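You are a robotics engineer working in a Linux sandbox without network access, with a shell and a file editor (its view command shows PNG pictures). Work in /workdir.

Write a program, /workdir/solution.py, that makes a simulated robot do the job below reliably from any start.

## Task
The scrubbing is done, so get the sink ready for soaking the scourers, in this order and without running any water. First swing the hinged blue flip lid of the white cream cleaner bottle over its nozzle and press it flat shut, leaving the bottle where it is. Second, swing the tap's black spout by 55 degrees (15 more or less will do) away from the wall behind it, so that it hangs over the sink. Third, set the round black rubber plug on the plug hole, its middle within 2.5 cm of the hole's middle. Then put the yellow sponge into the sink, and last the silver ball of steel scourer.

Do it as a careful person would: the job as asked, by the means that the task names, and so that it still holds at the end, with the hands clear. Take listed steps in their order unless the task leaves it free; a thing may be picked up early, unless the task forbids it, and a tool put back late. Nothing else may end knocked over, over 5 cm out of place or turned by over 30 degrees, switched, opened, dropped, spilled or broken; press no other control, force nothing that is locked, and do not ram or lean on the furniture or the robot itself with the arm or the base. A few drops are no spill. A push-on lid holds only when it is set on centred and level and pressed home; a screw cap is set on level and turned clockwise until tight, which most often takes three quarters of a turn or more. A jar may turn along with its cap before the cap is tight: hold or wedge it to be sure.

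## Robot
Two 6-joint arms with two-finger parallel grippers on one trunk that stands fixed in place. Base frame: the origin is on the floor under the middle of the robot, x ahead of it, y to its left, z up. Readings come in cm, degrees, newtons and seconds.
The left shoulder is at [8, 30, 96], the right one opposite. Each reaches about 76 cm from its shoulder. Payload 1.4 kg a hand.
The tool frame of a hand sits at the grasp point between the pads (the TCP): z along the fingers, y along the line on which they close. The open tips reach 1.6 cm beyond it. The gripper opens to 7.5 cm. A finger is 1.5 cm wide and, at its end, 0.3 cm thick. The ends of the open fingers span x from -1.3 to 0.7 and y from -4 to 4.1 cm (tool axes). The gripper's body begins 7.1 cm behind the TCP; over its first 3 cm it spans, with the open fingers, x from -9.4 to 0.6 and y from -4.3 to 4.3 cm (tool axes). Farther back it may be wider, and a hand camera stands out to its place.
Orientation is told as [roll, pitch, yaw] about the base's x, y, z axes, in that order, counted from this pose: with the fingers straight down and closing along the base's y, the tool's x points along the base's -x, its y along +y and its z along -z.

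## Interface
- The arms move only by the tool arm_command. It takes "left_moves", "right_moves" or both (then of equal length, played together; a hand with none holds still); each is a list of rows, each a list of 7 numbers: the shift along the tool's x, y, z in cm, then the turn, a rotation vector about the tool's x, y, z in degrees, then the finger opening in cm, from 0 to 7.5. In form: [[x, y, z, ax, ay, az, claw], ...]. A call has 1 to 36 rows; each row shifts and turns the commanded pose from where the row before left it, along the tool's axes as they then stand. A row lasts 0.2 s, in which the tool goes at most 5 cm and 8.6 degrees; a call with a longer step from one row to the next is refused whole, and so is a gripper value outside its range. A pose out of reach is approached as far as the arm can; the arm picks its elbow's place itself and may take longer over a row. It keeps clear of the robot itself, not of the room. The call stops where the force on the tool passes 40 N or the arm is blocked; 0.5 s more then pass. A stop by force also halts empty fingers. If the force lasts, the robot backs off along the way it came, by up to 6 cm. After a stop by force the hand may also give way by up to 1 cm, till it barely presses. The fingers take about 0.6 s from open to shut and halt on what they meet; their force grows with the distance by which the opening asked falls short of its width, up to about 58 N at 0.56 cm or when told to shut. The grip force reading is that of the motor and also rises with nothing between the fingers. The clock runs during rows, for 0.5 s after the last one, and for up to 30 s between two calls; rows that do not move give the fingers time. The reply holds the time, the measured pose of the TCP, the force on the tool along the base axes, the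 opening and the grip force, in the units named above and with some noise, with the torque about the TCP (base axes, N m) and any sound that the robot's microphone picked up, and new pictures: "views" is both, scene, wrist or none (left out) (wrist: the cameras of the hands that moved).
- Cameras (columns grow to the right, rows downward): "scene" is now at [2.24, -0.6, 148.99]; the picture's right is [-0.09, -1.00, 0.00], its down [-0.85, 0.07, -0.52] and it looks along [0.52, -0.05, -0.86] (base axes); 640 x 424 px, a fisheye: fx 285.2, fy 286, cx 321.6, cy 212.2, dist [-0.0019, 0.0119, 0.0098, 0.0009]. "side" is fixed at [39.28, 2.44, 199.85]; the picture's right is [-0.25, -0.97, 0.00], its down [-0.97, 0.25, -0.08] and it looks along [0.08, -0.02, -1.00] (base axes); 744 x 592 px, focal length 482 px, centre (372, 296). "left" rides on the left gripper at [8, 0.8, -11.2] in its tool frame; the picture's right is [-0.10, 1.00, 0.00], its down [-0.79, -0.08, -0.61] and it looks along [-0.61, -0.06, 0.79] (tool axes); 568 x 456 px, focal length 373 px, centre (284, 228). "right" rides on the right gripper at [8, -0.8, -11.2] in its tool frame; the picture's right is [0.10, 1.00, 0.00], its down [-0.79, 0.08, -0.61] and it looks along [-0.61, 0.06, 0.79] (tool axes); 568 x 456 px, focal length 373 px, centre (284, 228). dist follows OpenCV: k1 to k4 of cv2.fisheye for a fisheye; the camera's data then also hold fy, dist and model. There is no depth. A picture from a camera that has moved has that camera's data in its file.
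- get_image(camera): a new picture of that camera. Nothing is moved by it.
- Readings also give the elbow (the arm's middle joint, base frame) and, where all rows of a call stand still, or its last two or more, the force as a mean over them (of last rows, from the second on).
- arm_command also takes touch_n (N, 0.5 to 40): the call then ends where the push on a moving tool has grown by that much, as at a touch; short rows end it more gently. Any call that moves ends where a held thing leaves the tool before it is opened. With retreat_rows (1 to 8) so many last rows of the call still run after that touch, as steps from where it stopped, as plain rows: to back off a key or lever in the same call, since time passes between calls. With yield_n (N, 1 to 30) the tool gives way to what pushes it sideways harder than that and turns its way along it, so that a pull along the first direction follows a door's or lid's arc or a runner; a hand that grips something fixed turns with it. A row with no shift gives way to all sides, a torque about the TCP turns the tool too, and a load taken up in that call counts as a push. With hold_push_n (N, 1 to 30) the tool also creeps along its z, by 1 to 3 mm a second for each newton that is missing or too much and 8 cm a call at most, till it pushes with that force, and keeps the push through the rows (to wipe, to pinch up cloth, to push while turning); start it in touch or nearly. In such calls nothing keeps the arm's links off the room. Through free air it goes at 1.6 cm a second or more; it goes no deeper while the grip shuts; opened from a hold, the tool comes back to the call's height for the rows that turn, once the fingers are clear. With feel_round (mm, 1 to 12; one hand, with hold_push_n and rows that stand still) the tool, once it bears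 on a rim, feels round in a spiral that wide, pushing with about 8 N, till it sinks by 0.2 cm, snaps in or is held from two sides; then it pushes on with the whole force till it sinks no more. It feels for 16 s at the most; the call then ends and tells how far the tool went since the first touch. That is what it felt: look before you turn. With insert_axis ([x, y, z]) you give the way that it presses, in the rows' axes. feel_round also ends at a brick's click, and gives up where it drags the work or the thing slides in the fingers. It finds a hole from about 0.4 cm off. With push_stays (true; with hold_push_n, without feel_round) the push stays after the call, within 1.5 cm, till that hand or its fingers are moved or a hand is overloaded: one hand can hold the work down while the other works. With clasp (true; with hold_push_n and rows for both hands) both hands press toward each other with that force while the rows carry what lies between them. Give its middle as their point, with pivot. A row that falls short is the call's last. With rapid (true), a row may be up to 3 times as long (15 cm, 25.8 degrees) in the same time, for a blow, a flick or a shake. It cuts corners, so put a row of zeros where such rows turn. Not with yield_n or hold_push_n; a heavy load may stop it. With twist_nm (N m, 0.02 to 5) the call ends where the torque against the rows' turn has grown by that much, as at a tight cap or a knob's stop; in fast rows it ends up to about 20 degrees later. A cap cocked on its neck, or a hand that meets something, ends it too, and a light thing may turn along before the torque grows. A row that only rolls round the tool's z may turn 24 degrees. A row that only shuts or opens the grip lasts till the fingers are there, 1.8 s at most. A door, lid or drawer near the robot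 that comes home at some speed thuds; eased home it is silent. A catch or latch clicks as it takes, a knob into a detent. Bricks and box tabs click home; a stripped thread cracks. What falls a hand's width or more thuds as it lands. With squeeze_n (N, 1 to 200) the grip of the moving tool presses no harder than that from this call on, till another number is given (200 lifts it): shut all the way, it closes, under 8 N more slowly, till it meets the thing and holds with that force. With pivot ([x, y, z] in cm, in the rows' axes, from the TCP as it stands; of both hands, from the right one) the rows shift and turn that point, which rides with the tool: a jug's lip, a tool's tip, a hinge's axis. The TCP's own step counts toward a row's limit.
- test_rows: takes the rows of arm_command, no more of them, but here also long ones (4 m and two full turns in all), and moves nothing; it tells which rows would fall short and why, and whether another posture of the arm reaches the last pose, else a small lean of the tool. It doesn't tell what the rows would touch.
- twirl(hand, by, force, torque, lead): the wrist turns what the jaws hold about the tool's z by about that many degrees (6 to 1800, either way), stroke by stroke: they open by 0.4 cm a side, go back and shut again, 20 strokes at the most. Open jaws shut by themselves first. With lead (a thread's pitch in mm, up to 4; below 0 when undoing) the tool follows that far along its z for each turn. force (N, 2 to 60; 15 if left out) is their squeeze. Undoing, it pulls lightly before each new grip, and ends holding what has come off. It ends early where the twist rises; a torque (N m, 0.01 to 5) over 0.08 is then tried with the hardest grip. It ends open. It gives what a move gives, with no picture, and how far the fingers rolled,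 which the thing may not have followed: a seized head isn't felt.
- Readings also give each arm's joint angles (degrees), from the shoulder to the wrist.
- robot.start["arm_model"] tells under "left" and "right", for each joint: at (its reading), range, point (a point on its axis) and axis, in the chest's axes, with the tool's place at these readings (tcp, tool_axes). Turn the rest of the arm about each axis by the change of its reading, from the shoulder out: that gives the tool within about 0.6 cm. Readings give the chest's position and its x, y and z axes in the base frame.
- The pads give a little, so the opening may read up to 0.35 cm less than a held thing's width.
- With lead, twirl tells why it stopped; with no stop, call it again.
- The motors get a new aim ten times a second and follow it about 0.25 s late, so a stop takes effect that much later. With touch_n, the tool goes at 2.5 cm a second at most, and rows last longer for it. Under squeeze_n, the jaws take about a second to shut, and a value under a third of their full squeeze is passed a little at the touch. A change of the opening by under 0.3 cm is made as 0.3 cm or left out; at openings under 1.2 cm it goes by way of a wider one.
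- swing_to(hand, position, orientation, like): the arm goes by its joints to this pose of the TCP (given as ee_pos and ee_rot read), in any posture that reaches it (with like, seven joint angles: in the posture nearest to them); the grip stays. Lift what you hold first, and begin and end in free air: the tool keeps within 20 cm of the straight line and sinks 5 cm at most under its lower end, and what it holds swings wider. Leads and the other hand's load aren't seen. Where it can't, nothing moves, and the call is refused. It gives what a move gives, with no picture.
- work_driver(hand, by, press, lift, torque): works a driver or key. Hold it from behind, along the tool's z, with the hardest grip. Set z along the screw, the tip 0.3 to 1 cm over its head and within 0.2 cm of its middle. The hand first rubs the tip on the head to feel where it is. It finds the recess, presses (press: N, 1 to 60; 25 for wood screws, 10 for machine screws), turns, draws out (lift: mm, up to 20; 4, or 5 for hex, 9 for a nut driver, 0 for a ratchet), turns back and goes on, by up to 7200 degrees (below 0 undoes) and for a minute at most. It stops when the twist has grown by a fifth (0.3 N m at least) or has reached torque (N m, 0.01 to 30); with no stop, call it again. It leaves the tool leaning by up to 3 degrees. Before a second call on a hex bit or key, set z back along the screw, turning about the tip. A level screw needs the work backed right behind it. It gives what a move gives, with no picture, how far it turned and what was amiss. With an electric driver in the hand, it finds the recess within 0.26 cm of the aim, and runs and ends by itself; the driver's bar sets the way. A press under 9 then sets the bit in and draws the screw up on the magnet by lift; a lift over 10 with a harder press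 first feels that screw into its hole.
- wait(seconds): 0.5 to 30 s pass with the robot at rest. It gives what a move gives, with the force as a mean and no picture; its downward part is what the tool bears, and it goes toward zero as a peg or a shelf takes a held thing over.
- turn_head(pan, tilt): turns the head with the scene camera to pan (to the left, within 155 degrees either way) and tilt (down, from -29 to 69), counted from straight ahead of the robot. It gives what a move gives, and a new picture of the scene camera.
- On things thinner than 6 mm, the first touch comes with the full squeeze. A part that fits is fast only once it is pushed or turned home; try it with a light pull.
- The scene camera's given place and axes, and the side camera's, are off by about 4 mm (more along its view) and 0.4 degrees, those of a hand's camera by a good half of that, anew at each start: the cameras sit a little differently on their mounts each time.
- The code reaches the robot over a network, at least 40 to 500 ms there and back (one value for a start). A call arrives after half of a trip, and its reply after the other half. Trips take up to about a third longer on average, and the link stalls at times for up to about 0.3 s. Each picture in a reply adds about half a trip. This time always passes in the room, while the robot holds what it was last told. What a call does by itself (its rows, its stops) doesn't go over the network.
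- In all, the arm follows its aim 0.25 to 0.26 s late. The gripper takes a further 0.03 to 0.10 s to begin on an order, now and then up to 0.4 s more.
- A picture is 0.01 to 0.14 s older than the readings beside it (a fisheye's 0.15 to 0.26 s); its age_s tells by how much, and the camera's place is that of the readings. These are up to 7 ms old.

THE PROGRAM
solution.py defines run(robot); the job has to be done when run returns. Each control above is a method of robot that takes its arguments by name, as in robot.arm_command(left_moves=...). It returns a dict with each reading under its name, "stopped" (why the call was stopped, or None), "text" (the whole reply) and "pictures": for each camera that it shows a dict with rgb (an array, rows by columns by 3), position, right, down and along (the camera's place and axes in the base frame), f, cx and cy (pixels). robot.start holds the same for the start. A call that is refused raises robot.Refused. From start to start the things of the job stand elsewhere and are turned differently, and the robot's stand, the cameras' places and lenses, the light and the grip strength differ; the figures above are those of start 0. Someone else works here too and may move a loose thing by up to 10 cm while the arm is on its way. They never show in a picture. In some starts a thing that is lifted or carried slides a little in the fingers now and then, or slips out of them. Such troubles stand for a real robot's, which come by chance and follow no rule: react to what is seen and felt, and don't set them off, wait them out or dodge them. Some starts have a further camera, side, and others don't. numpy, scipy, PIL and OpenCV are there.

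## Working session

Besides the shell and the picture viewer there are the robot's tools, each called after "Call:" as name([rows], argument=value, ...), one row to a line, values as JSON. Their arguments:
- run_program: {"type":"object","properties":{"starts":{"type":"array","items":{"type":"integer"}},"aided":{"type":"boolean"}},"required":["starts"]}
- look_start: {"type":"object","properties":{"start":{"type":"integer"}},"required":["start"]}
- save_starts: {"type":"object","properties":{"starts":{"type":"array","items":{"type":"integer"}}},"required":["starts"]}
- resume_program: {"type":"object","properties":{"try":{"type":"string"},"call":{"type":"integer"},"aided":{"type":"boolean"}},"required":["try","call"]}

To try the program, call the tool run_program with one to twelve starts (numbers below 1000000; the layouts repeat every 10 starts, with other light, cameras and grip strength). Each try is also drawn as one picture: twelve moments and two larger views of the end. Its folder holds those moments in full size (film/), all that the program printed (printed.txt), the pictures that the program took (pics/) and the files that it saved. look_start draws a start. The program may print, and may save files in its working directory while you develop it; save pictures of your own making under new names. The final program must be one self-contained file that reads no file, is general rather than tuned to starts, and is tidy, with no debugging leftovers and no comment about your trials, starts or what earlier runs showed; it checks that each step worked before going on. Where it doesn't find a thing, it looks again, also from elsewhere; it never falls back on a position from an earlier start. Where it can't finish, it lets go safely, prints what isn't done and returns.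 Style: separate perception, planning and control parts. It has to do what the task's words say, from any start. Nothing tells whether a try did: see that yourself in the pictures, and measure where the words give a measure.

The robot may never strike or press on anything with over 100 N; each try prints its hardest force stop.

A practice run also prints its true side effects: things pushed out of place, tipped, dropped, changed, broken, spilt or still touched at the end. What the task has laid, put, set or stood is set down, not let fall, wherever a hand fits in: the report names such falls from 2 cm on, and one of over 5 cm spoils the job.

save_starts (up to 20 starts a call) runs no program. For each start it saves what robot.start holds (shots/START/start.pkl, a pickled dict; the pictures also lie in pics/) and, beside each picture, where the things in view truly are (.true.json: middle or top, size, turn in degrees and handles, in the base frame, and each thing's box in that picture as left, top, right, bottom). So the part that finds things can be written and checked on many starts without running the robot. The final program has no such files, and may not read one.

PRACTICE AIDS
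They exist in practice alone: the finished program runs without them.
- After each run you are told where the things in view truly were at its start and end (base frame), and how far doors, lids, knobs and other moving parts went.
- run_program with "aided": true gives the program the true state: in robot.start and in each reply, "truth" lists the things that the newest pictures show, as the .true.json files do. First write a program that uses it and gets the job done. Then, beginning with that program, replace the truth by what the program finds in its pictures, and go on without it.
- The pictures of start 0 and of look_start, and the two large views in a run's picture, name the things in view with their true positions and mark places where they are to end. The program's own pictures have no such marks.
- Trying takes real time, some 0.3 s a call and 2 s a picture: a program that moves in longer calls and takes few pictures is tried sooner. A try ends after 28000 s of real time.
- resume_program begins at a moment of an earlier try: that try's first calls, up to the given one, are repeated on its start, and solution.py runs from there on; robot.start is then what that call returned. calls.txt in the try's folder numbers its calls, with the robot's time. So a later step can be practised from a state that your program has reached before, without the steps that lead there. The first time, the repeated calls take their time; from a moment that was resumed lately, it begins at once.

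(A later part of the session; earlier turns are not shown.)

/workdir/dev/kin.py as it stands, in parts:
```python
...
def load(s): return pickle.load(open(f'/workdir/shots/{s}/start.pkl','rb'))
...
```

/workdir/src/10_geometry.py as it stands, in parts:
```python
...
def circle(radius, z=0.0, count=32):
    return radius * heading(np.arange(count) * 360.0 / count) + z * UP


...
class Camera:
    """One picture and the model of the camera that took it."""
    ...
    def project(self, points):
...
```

View /workdir/tmp/m.png

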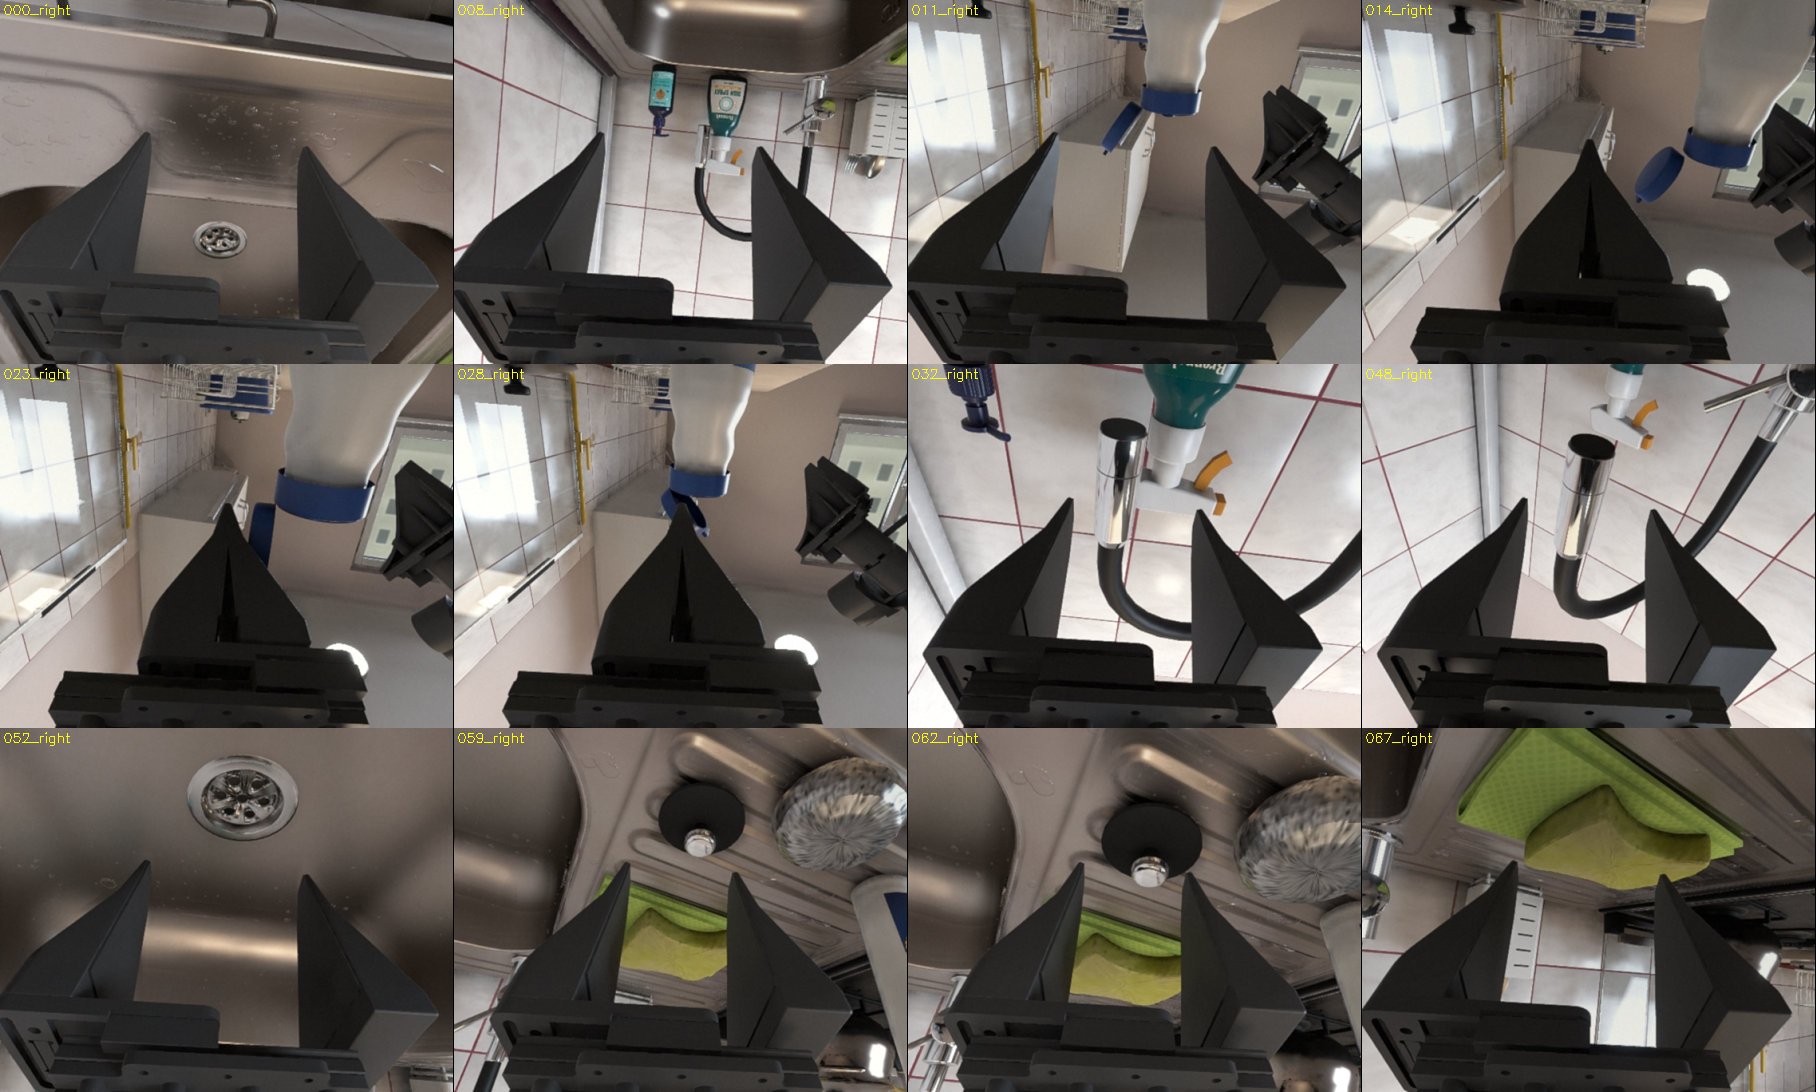

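```bash
cd /workdir && cat > dev/data.py <<'E'
import pickle,glob,os,sys,numpy as np,cv2
np.set_printoptions(precision=2,suppress=True,linewidth=170)
def lib(*extra):
    ns={'__name__':'sol'}
    import types
    m=types.ModuleType('sol'); sys.modules['sol']=m
    for f in sorted(glob.glob('/workdir/src/*.py'))+list(extra): exec(compile(open(f).read(),f,'exec'),m.__dict__)
    return m
def items(*tags,pat='*'):
    for f in sorted(glob.glob(f'/workdir/runs/{pat}/data.pkl')):
        for tag,pic,rd,T in pickle.load(open(f,'rb')):
            if tag in tags: yield f.split('/')[-2],tag,pic,rd,T
def sheet(ims,n,out,sc=1.):
    ims=[cv2.resize(np.ascontiguousarray(i).astype(np.uint8),None,fx=sc,fy=sc,interpolation=cv2.INTER_AREA if sc<1 else cv2.INTER_CUBIC) for i in ims]
    H=max(i.shape[0] for i in ims); W=max(i.shape[1] for i in ims)
    ims=[np.pad(i if i.ndim==3 else np.dstack([i]*3),((0,H-i.shape[0]),(0,W-i.shape[1]),(0,0))) for i in ims]
    while len(ims)%n: ims.append(np.zeros_like(ims[0]))
    cv2.imwrite(out,np.vstack([np.hstack(ims[i:i+n]) for i in range(0,len(ims),n)])[...,::-1])
def label(im,s):
    im=np.ascontiguousarray(im).astype(np.uint8).copy(); cv2.putText(im,s,(3,14),0,0.5,(255,255,0),1); return im
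E
python - <<'E'
import sys; sys.path.insert(0,'dev')
from data import *
sheet([label(p['rgb'],r) for r,t,p,rd,T in items('head1')],3,'tmp/m.png')
E
```

```text
(no output)
```

View /workdir/tmp/m.png

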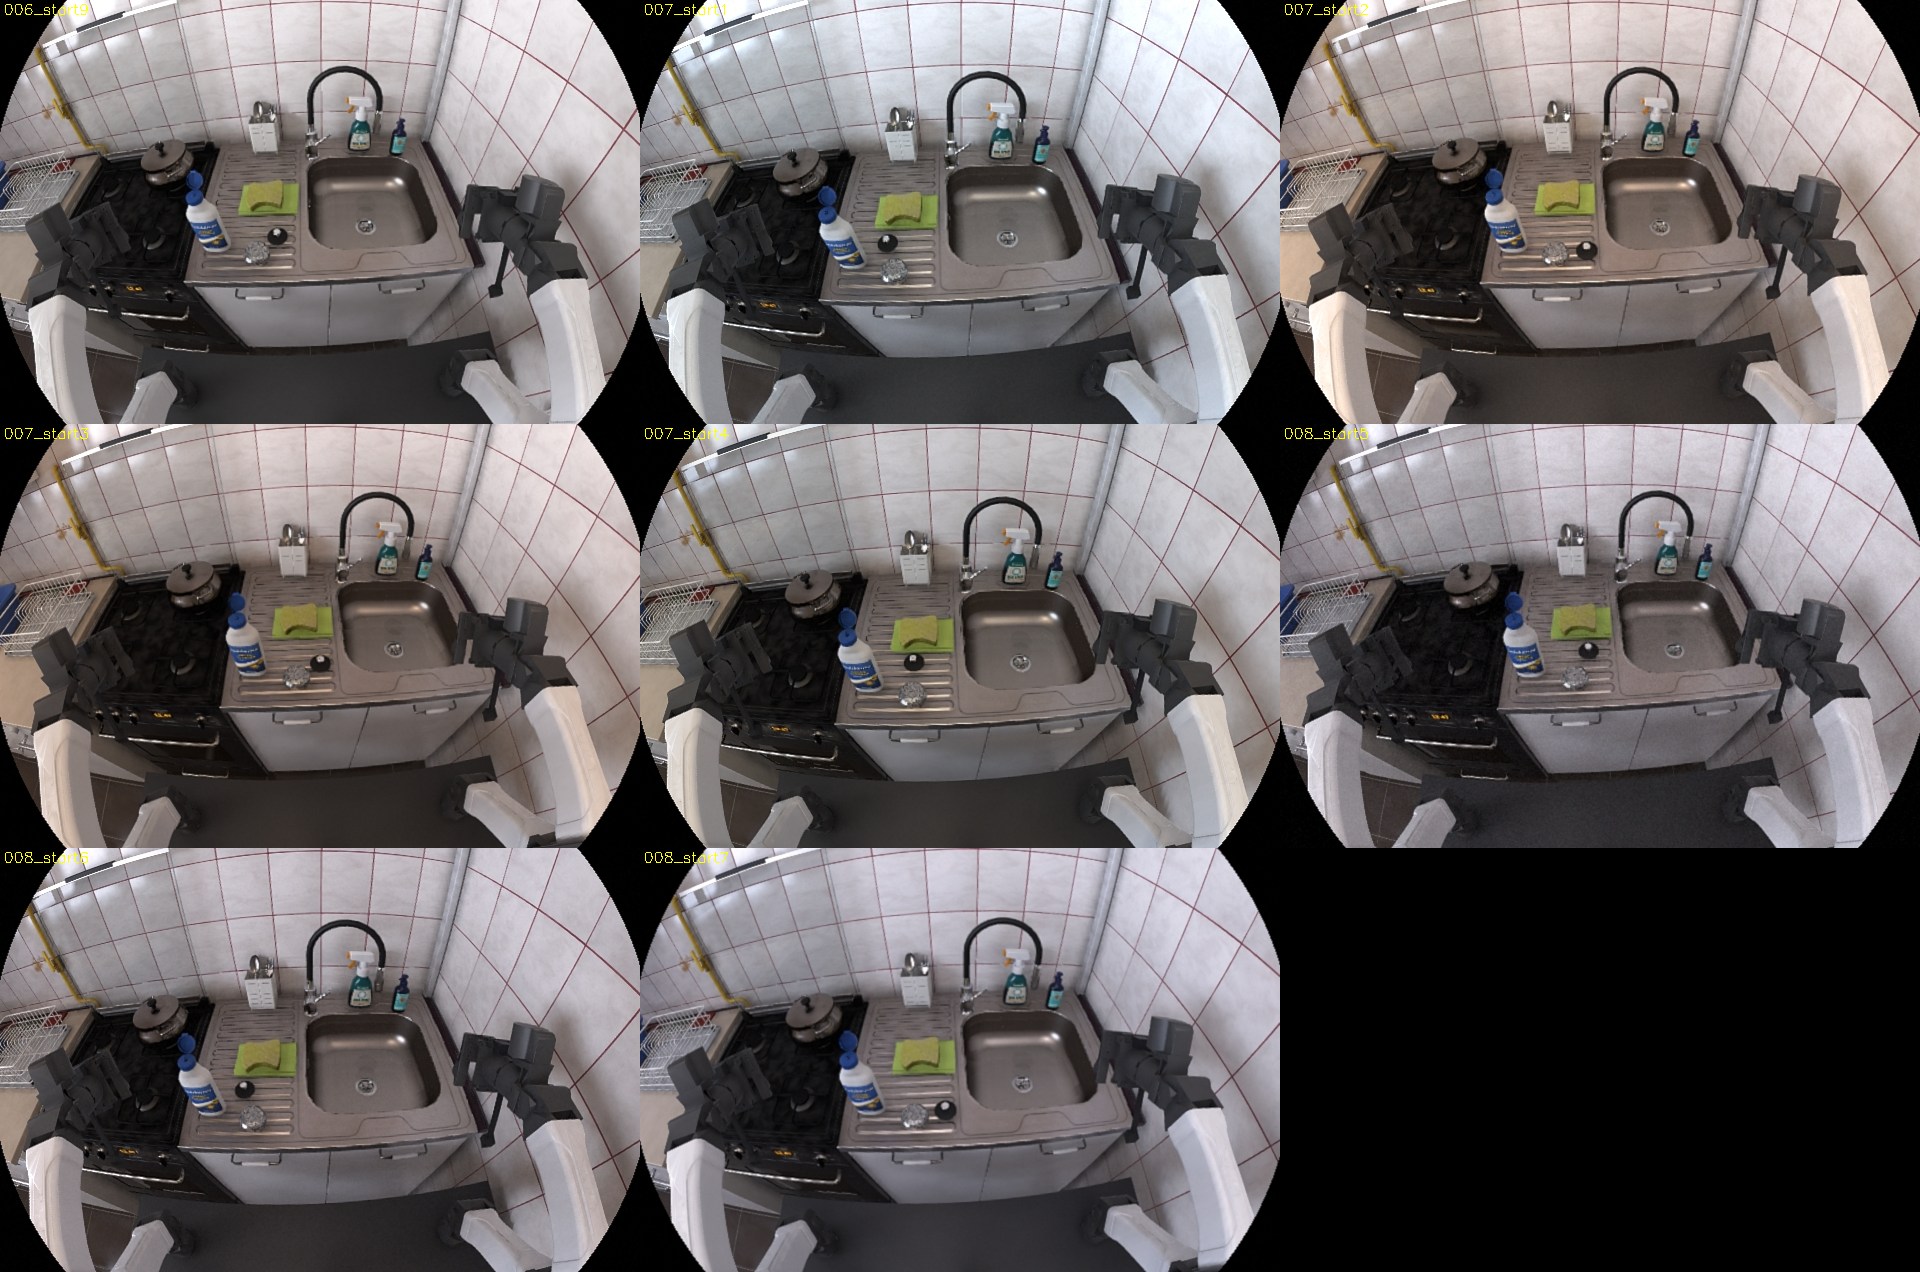

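```bash
cd /workdir && python - <<'E'
import sys; sys.path.insert(0,'dev')
from data import *
sheet([label(p['rgb'][:300],r+t) for r,t,p,rd,T in items('lid','lid2','lid3','lidshut')],4,'tmp/m.png',0.72)
sheet([label(p['rgb'][:280],r+t) for r,t,p,rd,T in items('plug2','scourer2','sponge2','drain')],4,'tmp/m2.png',0.75)
E
```

```text
(no output)
```

View /workdir/tmp/m.png

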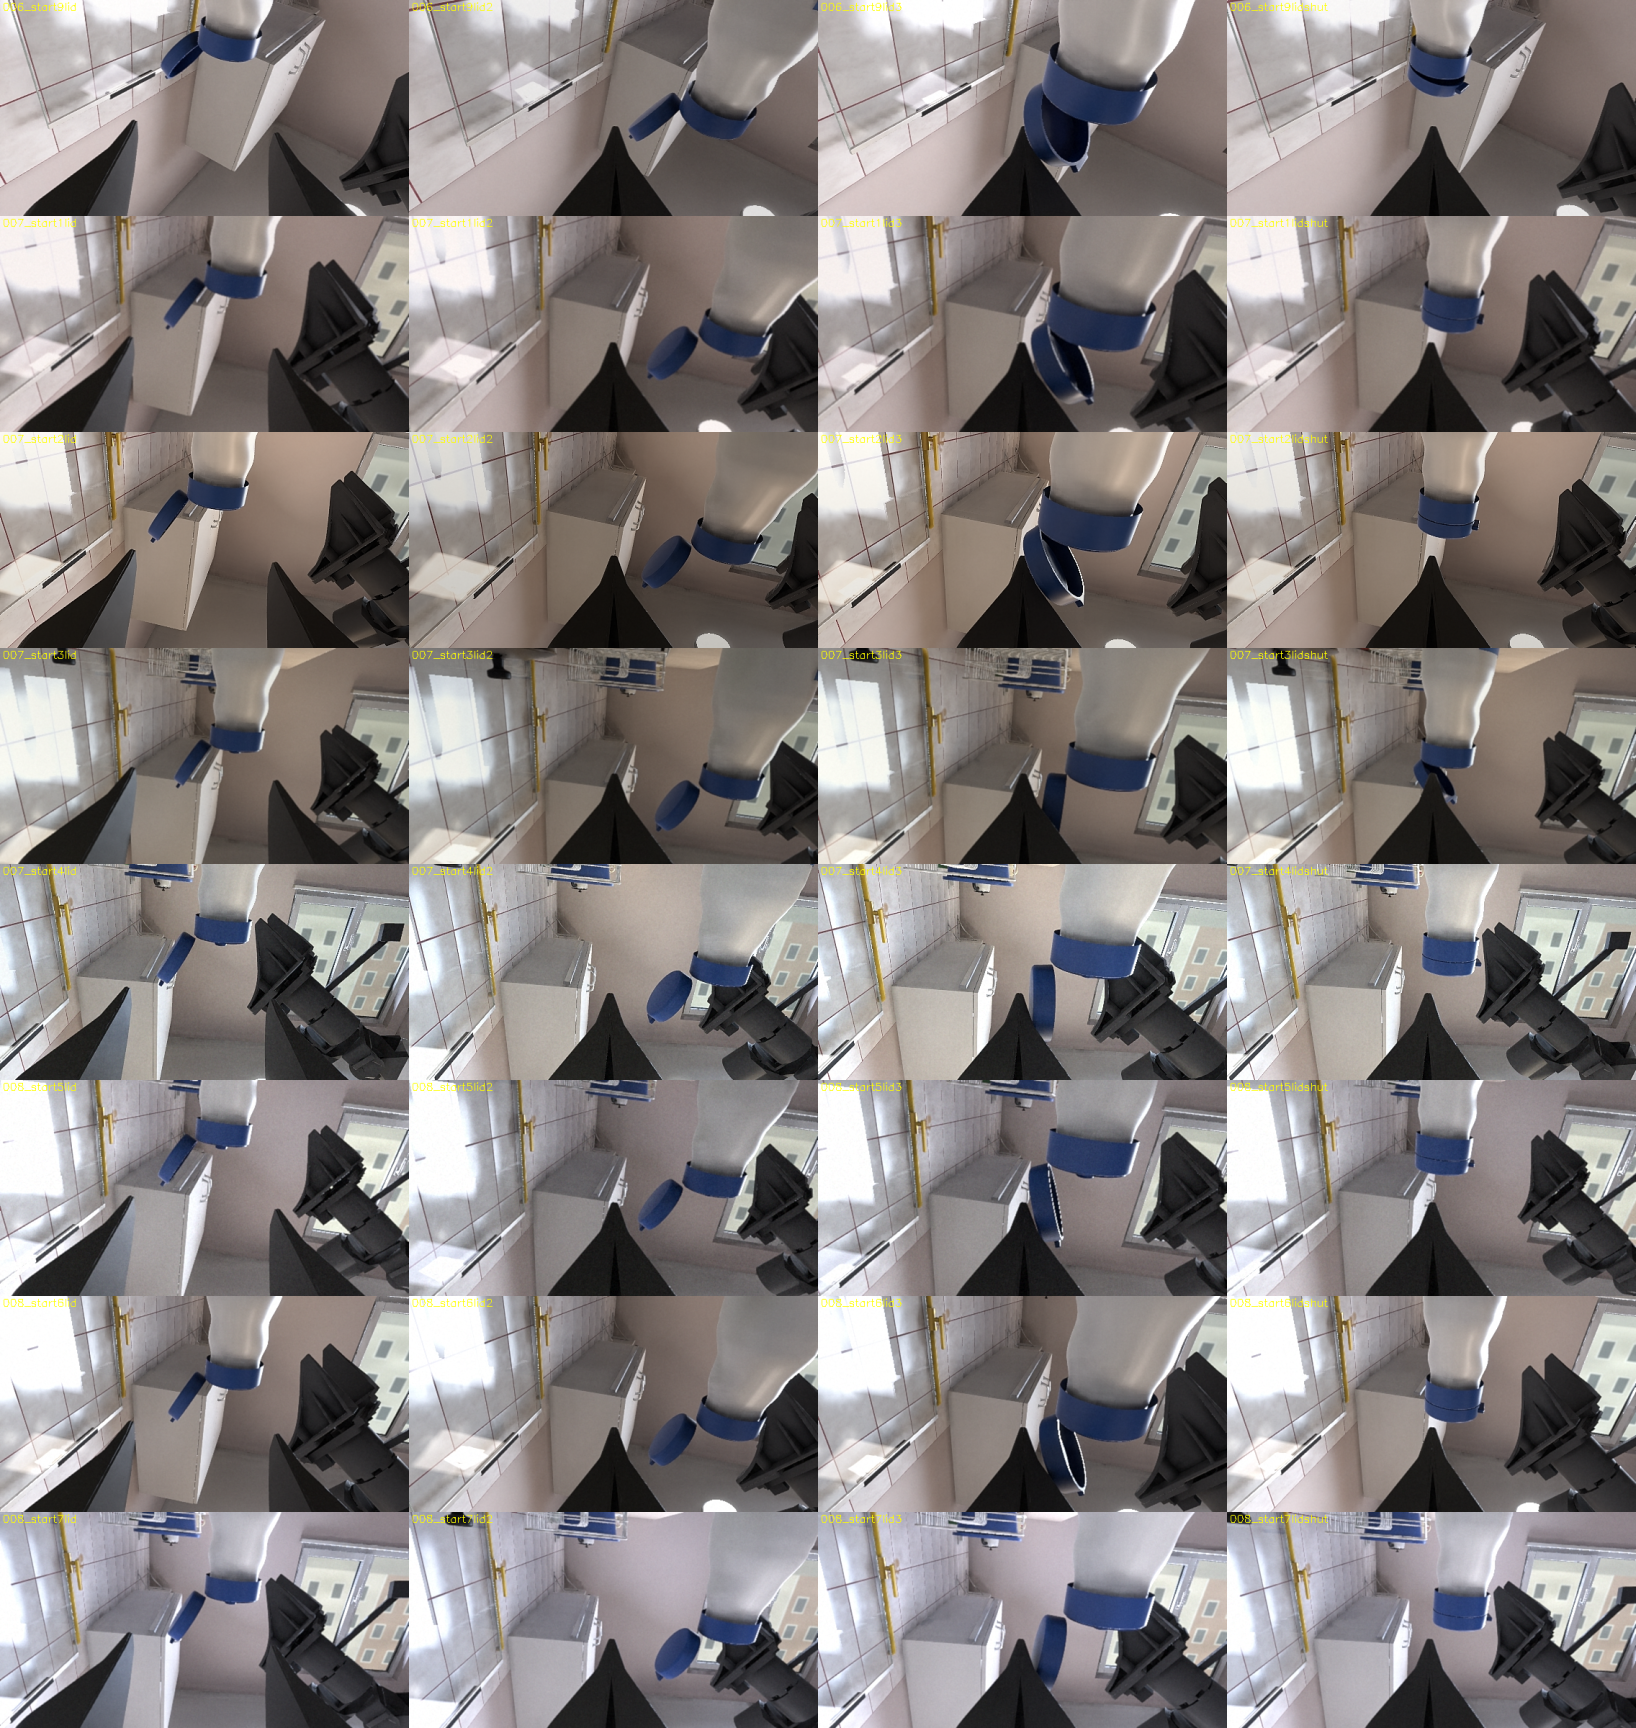

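View /workdir/tmp/m2.png

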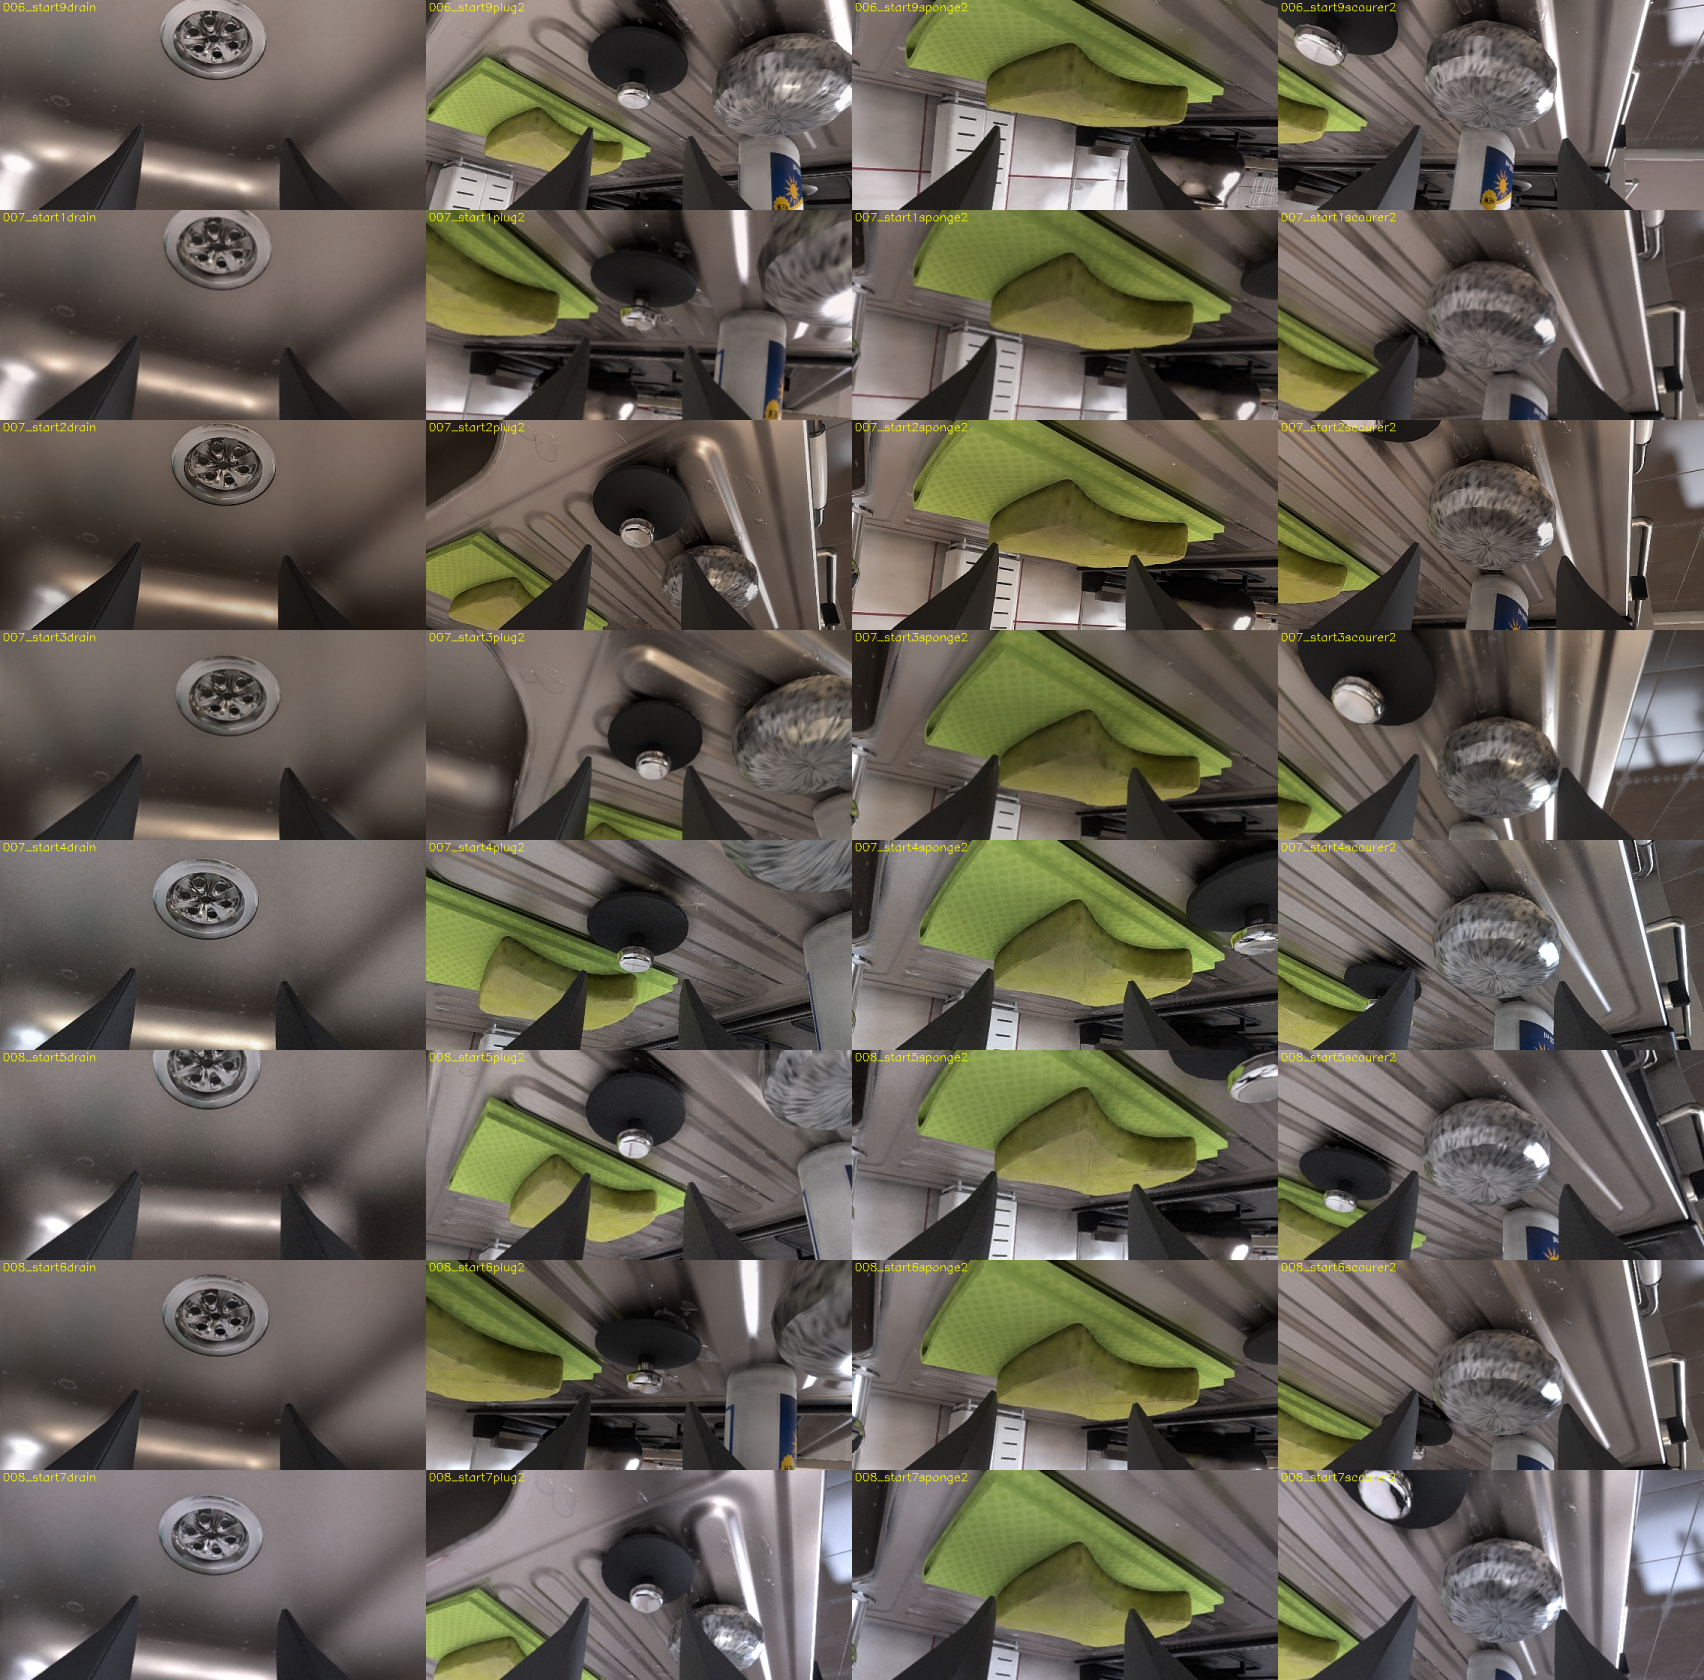

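```bash
cd /workdir && cat > dev/f1.py <<'E'
import sys; sys.path.insert(0,'dev')
from data import *
S=lib()
from scipy.spatial.transform import Rotation
def tool(rd,side):
    R=Rotation.from_euler('xyz',rd[side+'_ee_rot'],degrees=True).as_matrix()@S.FINGERS_DOWN
    return np.array(rd[side+'_ee_pos']),R
ims=[]
for r,t,p,rd,T in items('rest'):
    c=S.Camera(p)
    side=min(('left','right'),key=lambda s:np.linalg.norm(np.array(rd[s+'_ee_pos'])-c.position))
    o,R=tool(rd,side)
    print(r,side,(c.position-o)@R,(c.axes@R)[2],(c.axes@R)[0],c.focal,c.centre,rd[side+'_finger_gap'],[k for k in p if k!='rgb'] if not ims else '')
    im=label(p['rgb'],r+side)
    for s in(-1,1):
        u=c.project(o+R@[0,s*3.75,1.6]); cv2.circle(im,tuple(int(v) for v in u),2,(255,0,0),-1)
    ims.append(im)
sheet(ims[:12],4,'tmp/m.png',0.85)
E
python dev/f1.py
```

```text
Traceback (most recent call last):
  File "/workdir/dev/f1.py", line 11, in <module>
    side=min(('left','right'),key=lambda s:np.linalg.norm(np.array(rd[s+'_ee_pos'])-c.position))
  File "/workdir/dev/f1.py", line 11, in <lambda>
    side=min(('left','right'),key=lambda s:np.linalg.norm(np.array(rd[s+'_ee_pos'])-c.position))
                                                                   ~~^^^^^^^^^^^^^
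KeyError: 'left_ee_pos'
```

View /workdir/tmp/m.png

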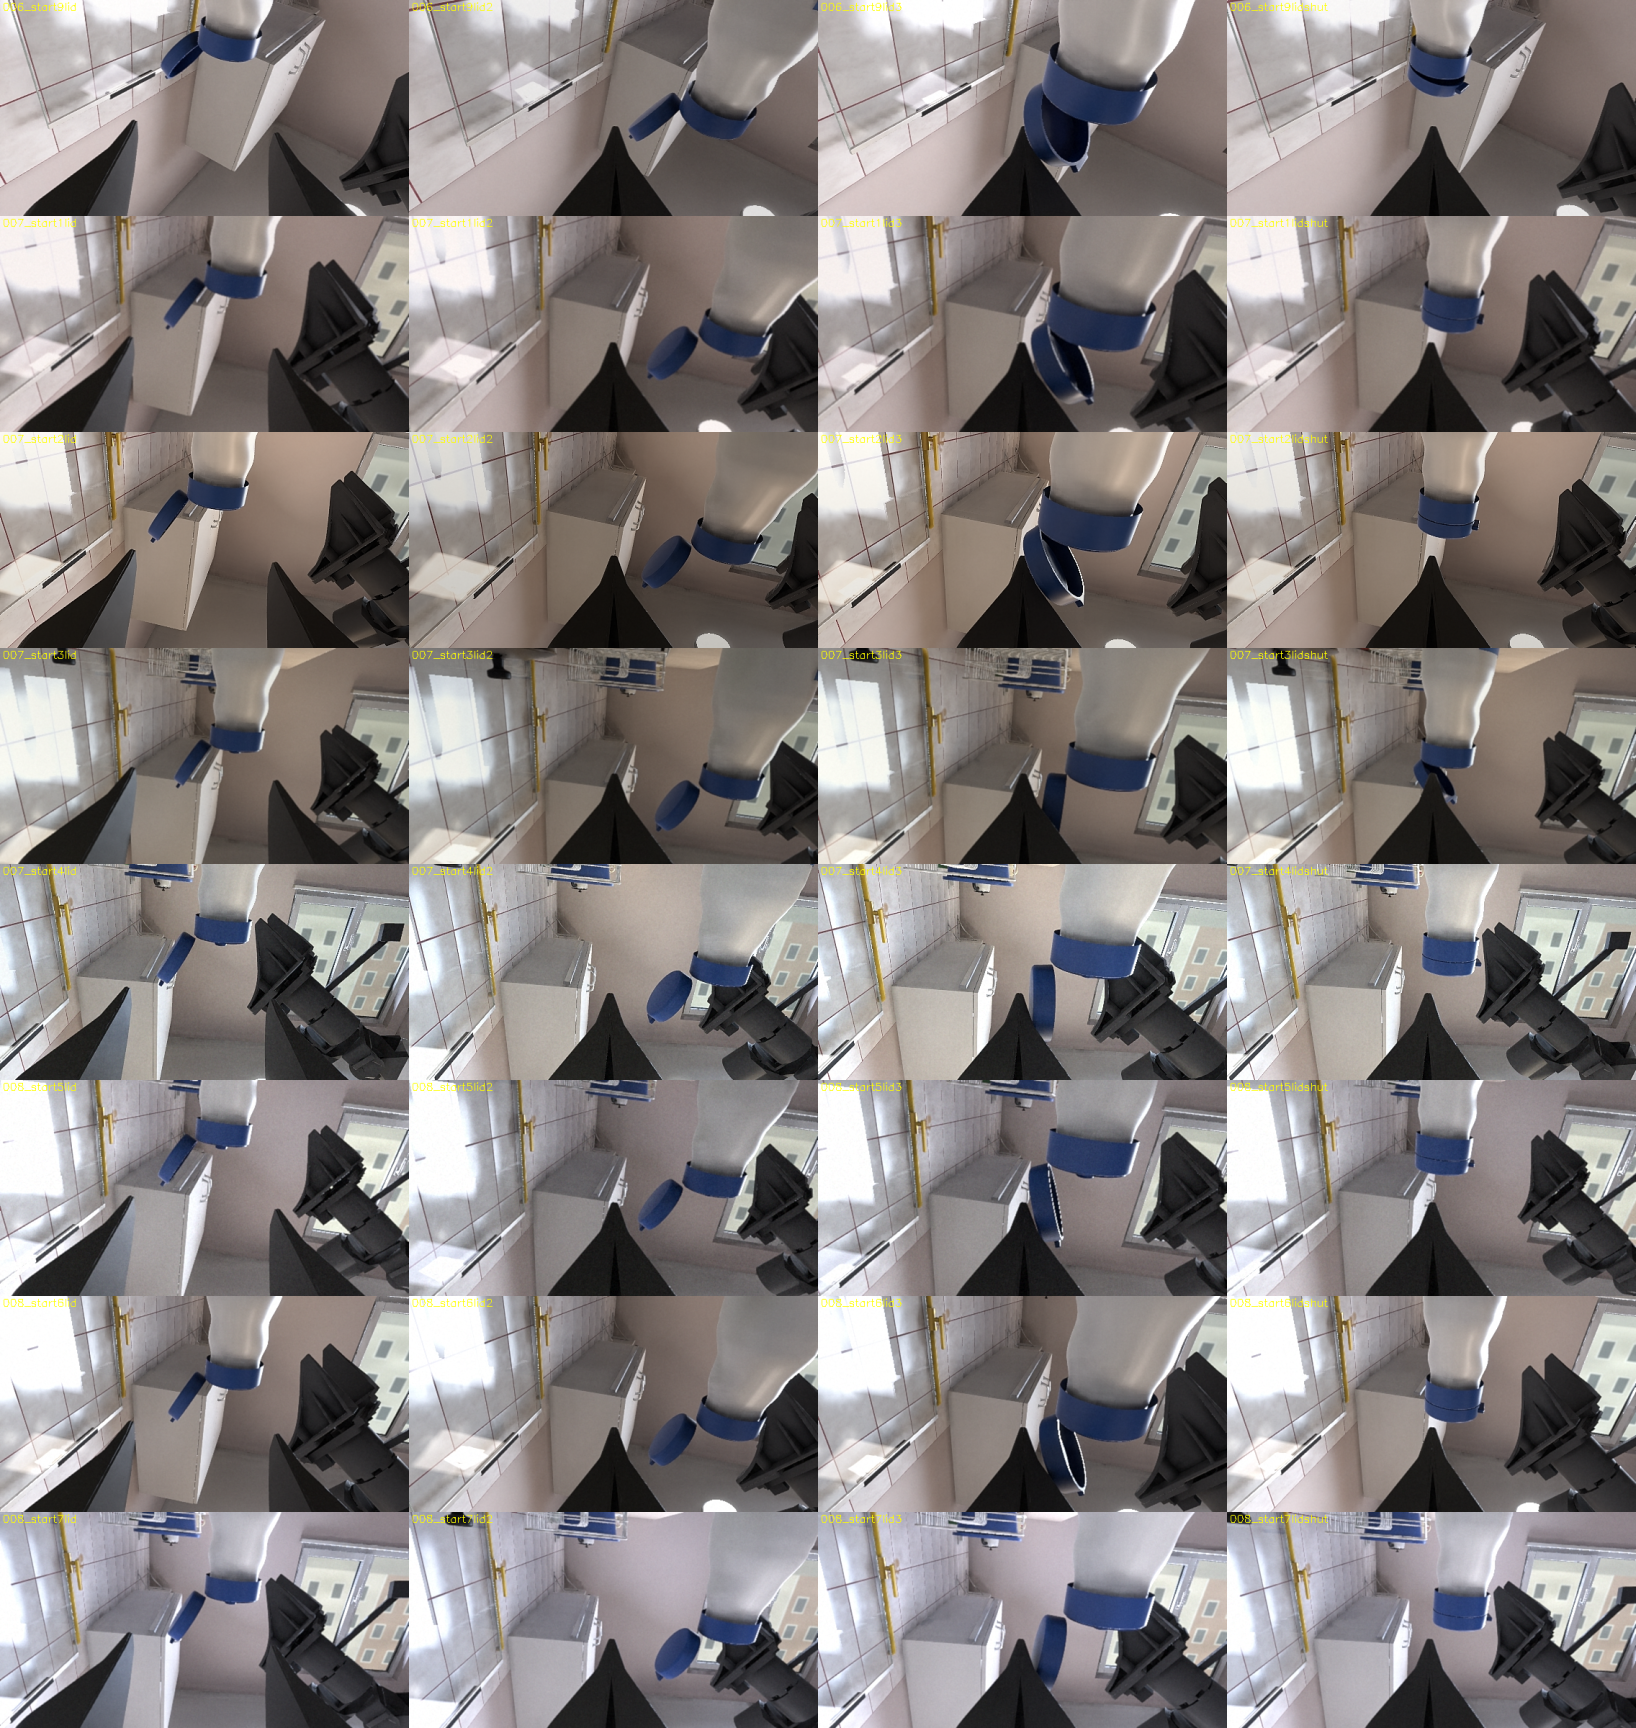

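```bash
cd /workdir && cat > dev/f1.py <<'E'
import sys; sys.path.insert(0,'dev')
from data import *
S=lib()
from scipy.spatial.transform import Rotation
def tool(rd,side):
    R=Rotation.from_euler('xyz',rd[side+'_ee_rot'],degrees=True).as_matrix()@S.FINGERS_DOWN
    return np.array(rd[side+'_ee_pos']),R
ims=[]
for s in [0,1,2,3,4,5,11,12]:
    st=pickle.load(open(f'shots/{s}/start.pkl','rb'))
    for side in('left','right'):
        p=st['pictures'][side]; c=S.Camera(p); o,R=tool(st,side)
        print(s,side,(c.position-o)@R,np.round((c.axes@R)[2],3),np.round((c.axes@R)[0],3),c.focal,c.centre,st[side+'_finger_gap'],[k for k in p if k!='rgb'] if not ims else '')
        im=label(p['rgb'],str(s)+side)
        for sg in(-1,1):
            u=c.project(o+R@[0,sg*3.75,1.6]); cv2.circle(im,tuple(int(v) for v in u),2,(255,0,0),-1)
        ims.append(im)
sheet(ims[:8],4,'tmp/m.png',0.85)
print([ (t,list(rd)) for r,t,p,rd,T in items('rest')][:1], st['pictures']['right']['position'], st['right_ee_pos'])
E
python dev/f1.py
```

```text
0 left [  8.07   0.75 -11.07] [-0.61 -0.06  0.79] [-0.1   0.99 -0.  ] [373.1 373.1] [284. 228.] 7.5 ['position', 'right', 'down', 'along', 'f', 'cx', 'cy', 'age_s']
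0 right [  7.96  -0.7  -11.18] [-0.61  0.06  0.79] [ 0.1   0.99 -0.  ] [373.1 373.1] [284. 228.] 7.5 
1 left [  7.87   0.76 -11.12] [-0.61 -0.06  0.79] [-0.1   0.99 -0.  ] [373.1 373.1] [284. 228.] 7.5 
1 right [  7.96  -0.83 -11.21] [-0.61  0.06  0.79] [0.1  0.99 0.  ] [373.1 373.1] [284. 228.] 7.5 
2 left [  7.97   0.7  -11.11] [-0.61 -0.06  0.79] [-0.1   0.99 -0.  ] [373.1 373.1] [284. 228.] 7.49 
2 right [  7.99  -0.74 -11.19] [-0.61  0.06  0.79] [0.1  0.99 0.  ] [373.1 373.1] [284. 228.] 7.49 
3 left [  7.82   0.72 -11.1 ] [-0.61 -0.06  0.79] [-0.1   0.99 -0.  ] [373.1 373.1] [284. 228.] 7.51 
3 right [  7.95  -0.84 -11.19] [-0.61  0.06  0.79] [ 0.1   0.99 -0.  ] [373.1 373.1] [284. 228.] 7.51 
4 left [  7.88   0.72 -11.12] [-0.61 -0.06  0.79] [-0.1   0.99 -0.  ] [373.1 373.1] [284. 228.] 7.5 
4 right [  7.98  -0.85 -11.18] [-0.61  0.06  0.79] [ 0.1   0.99 -0.  ] [373.1 373.1] [284. 228.] 7.5 
5 left [  8.04   0.75 -11.13] [-0.61 -0.06  0.79] [-0.1   0.99  0.  ] [373.1 373.1] [284. 228.] 7.51 
5 right [  8.02  -0.7  -11.19] [-0.61  0.06  0.79] [0.1  0.99 0.  ] [373.1 373.1] [284. 228.] 7.51 
11 left [  7.93   0.66 -11.11] [-0.61 -0.06  0.79] [-0.1   0.99 -0.  ] [373.1 373.1] [284. 228.] 7.5 
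11 right [  8.06  -0.79 -11.2 ] [-0.61  0.06  0.79] [ 0.1   0.99 -0.  ] [373.1 373.1] [284. 228.] 7.5 
12 left [  7.86   0.78 -11.14] [-0.61 -0.06  0.79] [-0.1   0.99 -0.  ] [373.1 373.1] [284. 228.] 7.5 
12 right [  7.94  -0.81 -11.18] [-0.61  0.06  0.79] [ 0.1   0.99 -0.  ] [373.1 373.1] [284. 228.] 7.5 
[('rest', ['stopped', 'taken'])] [ 31.77 -30.87  99.73] [39.72, -30.08, 88.56]
```

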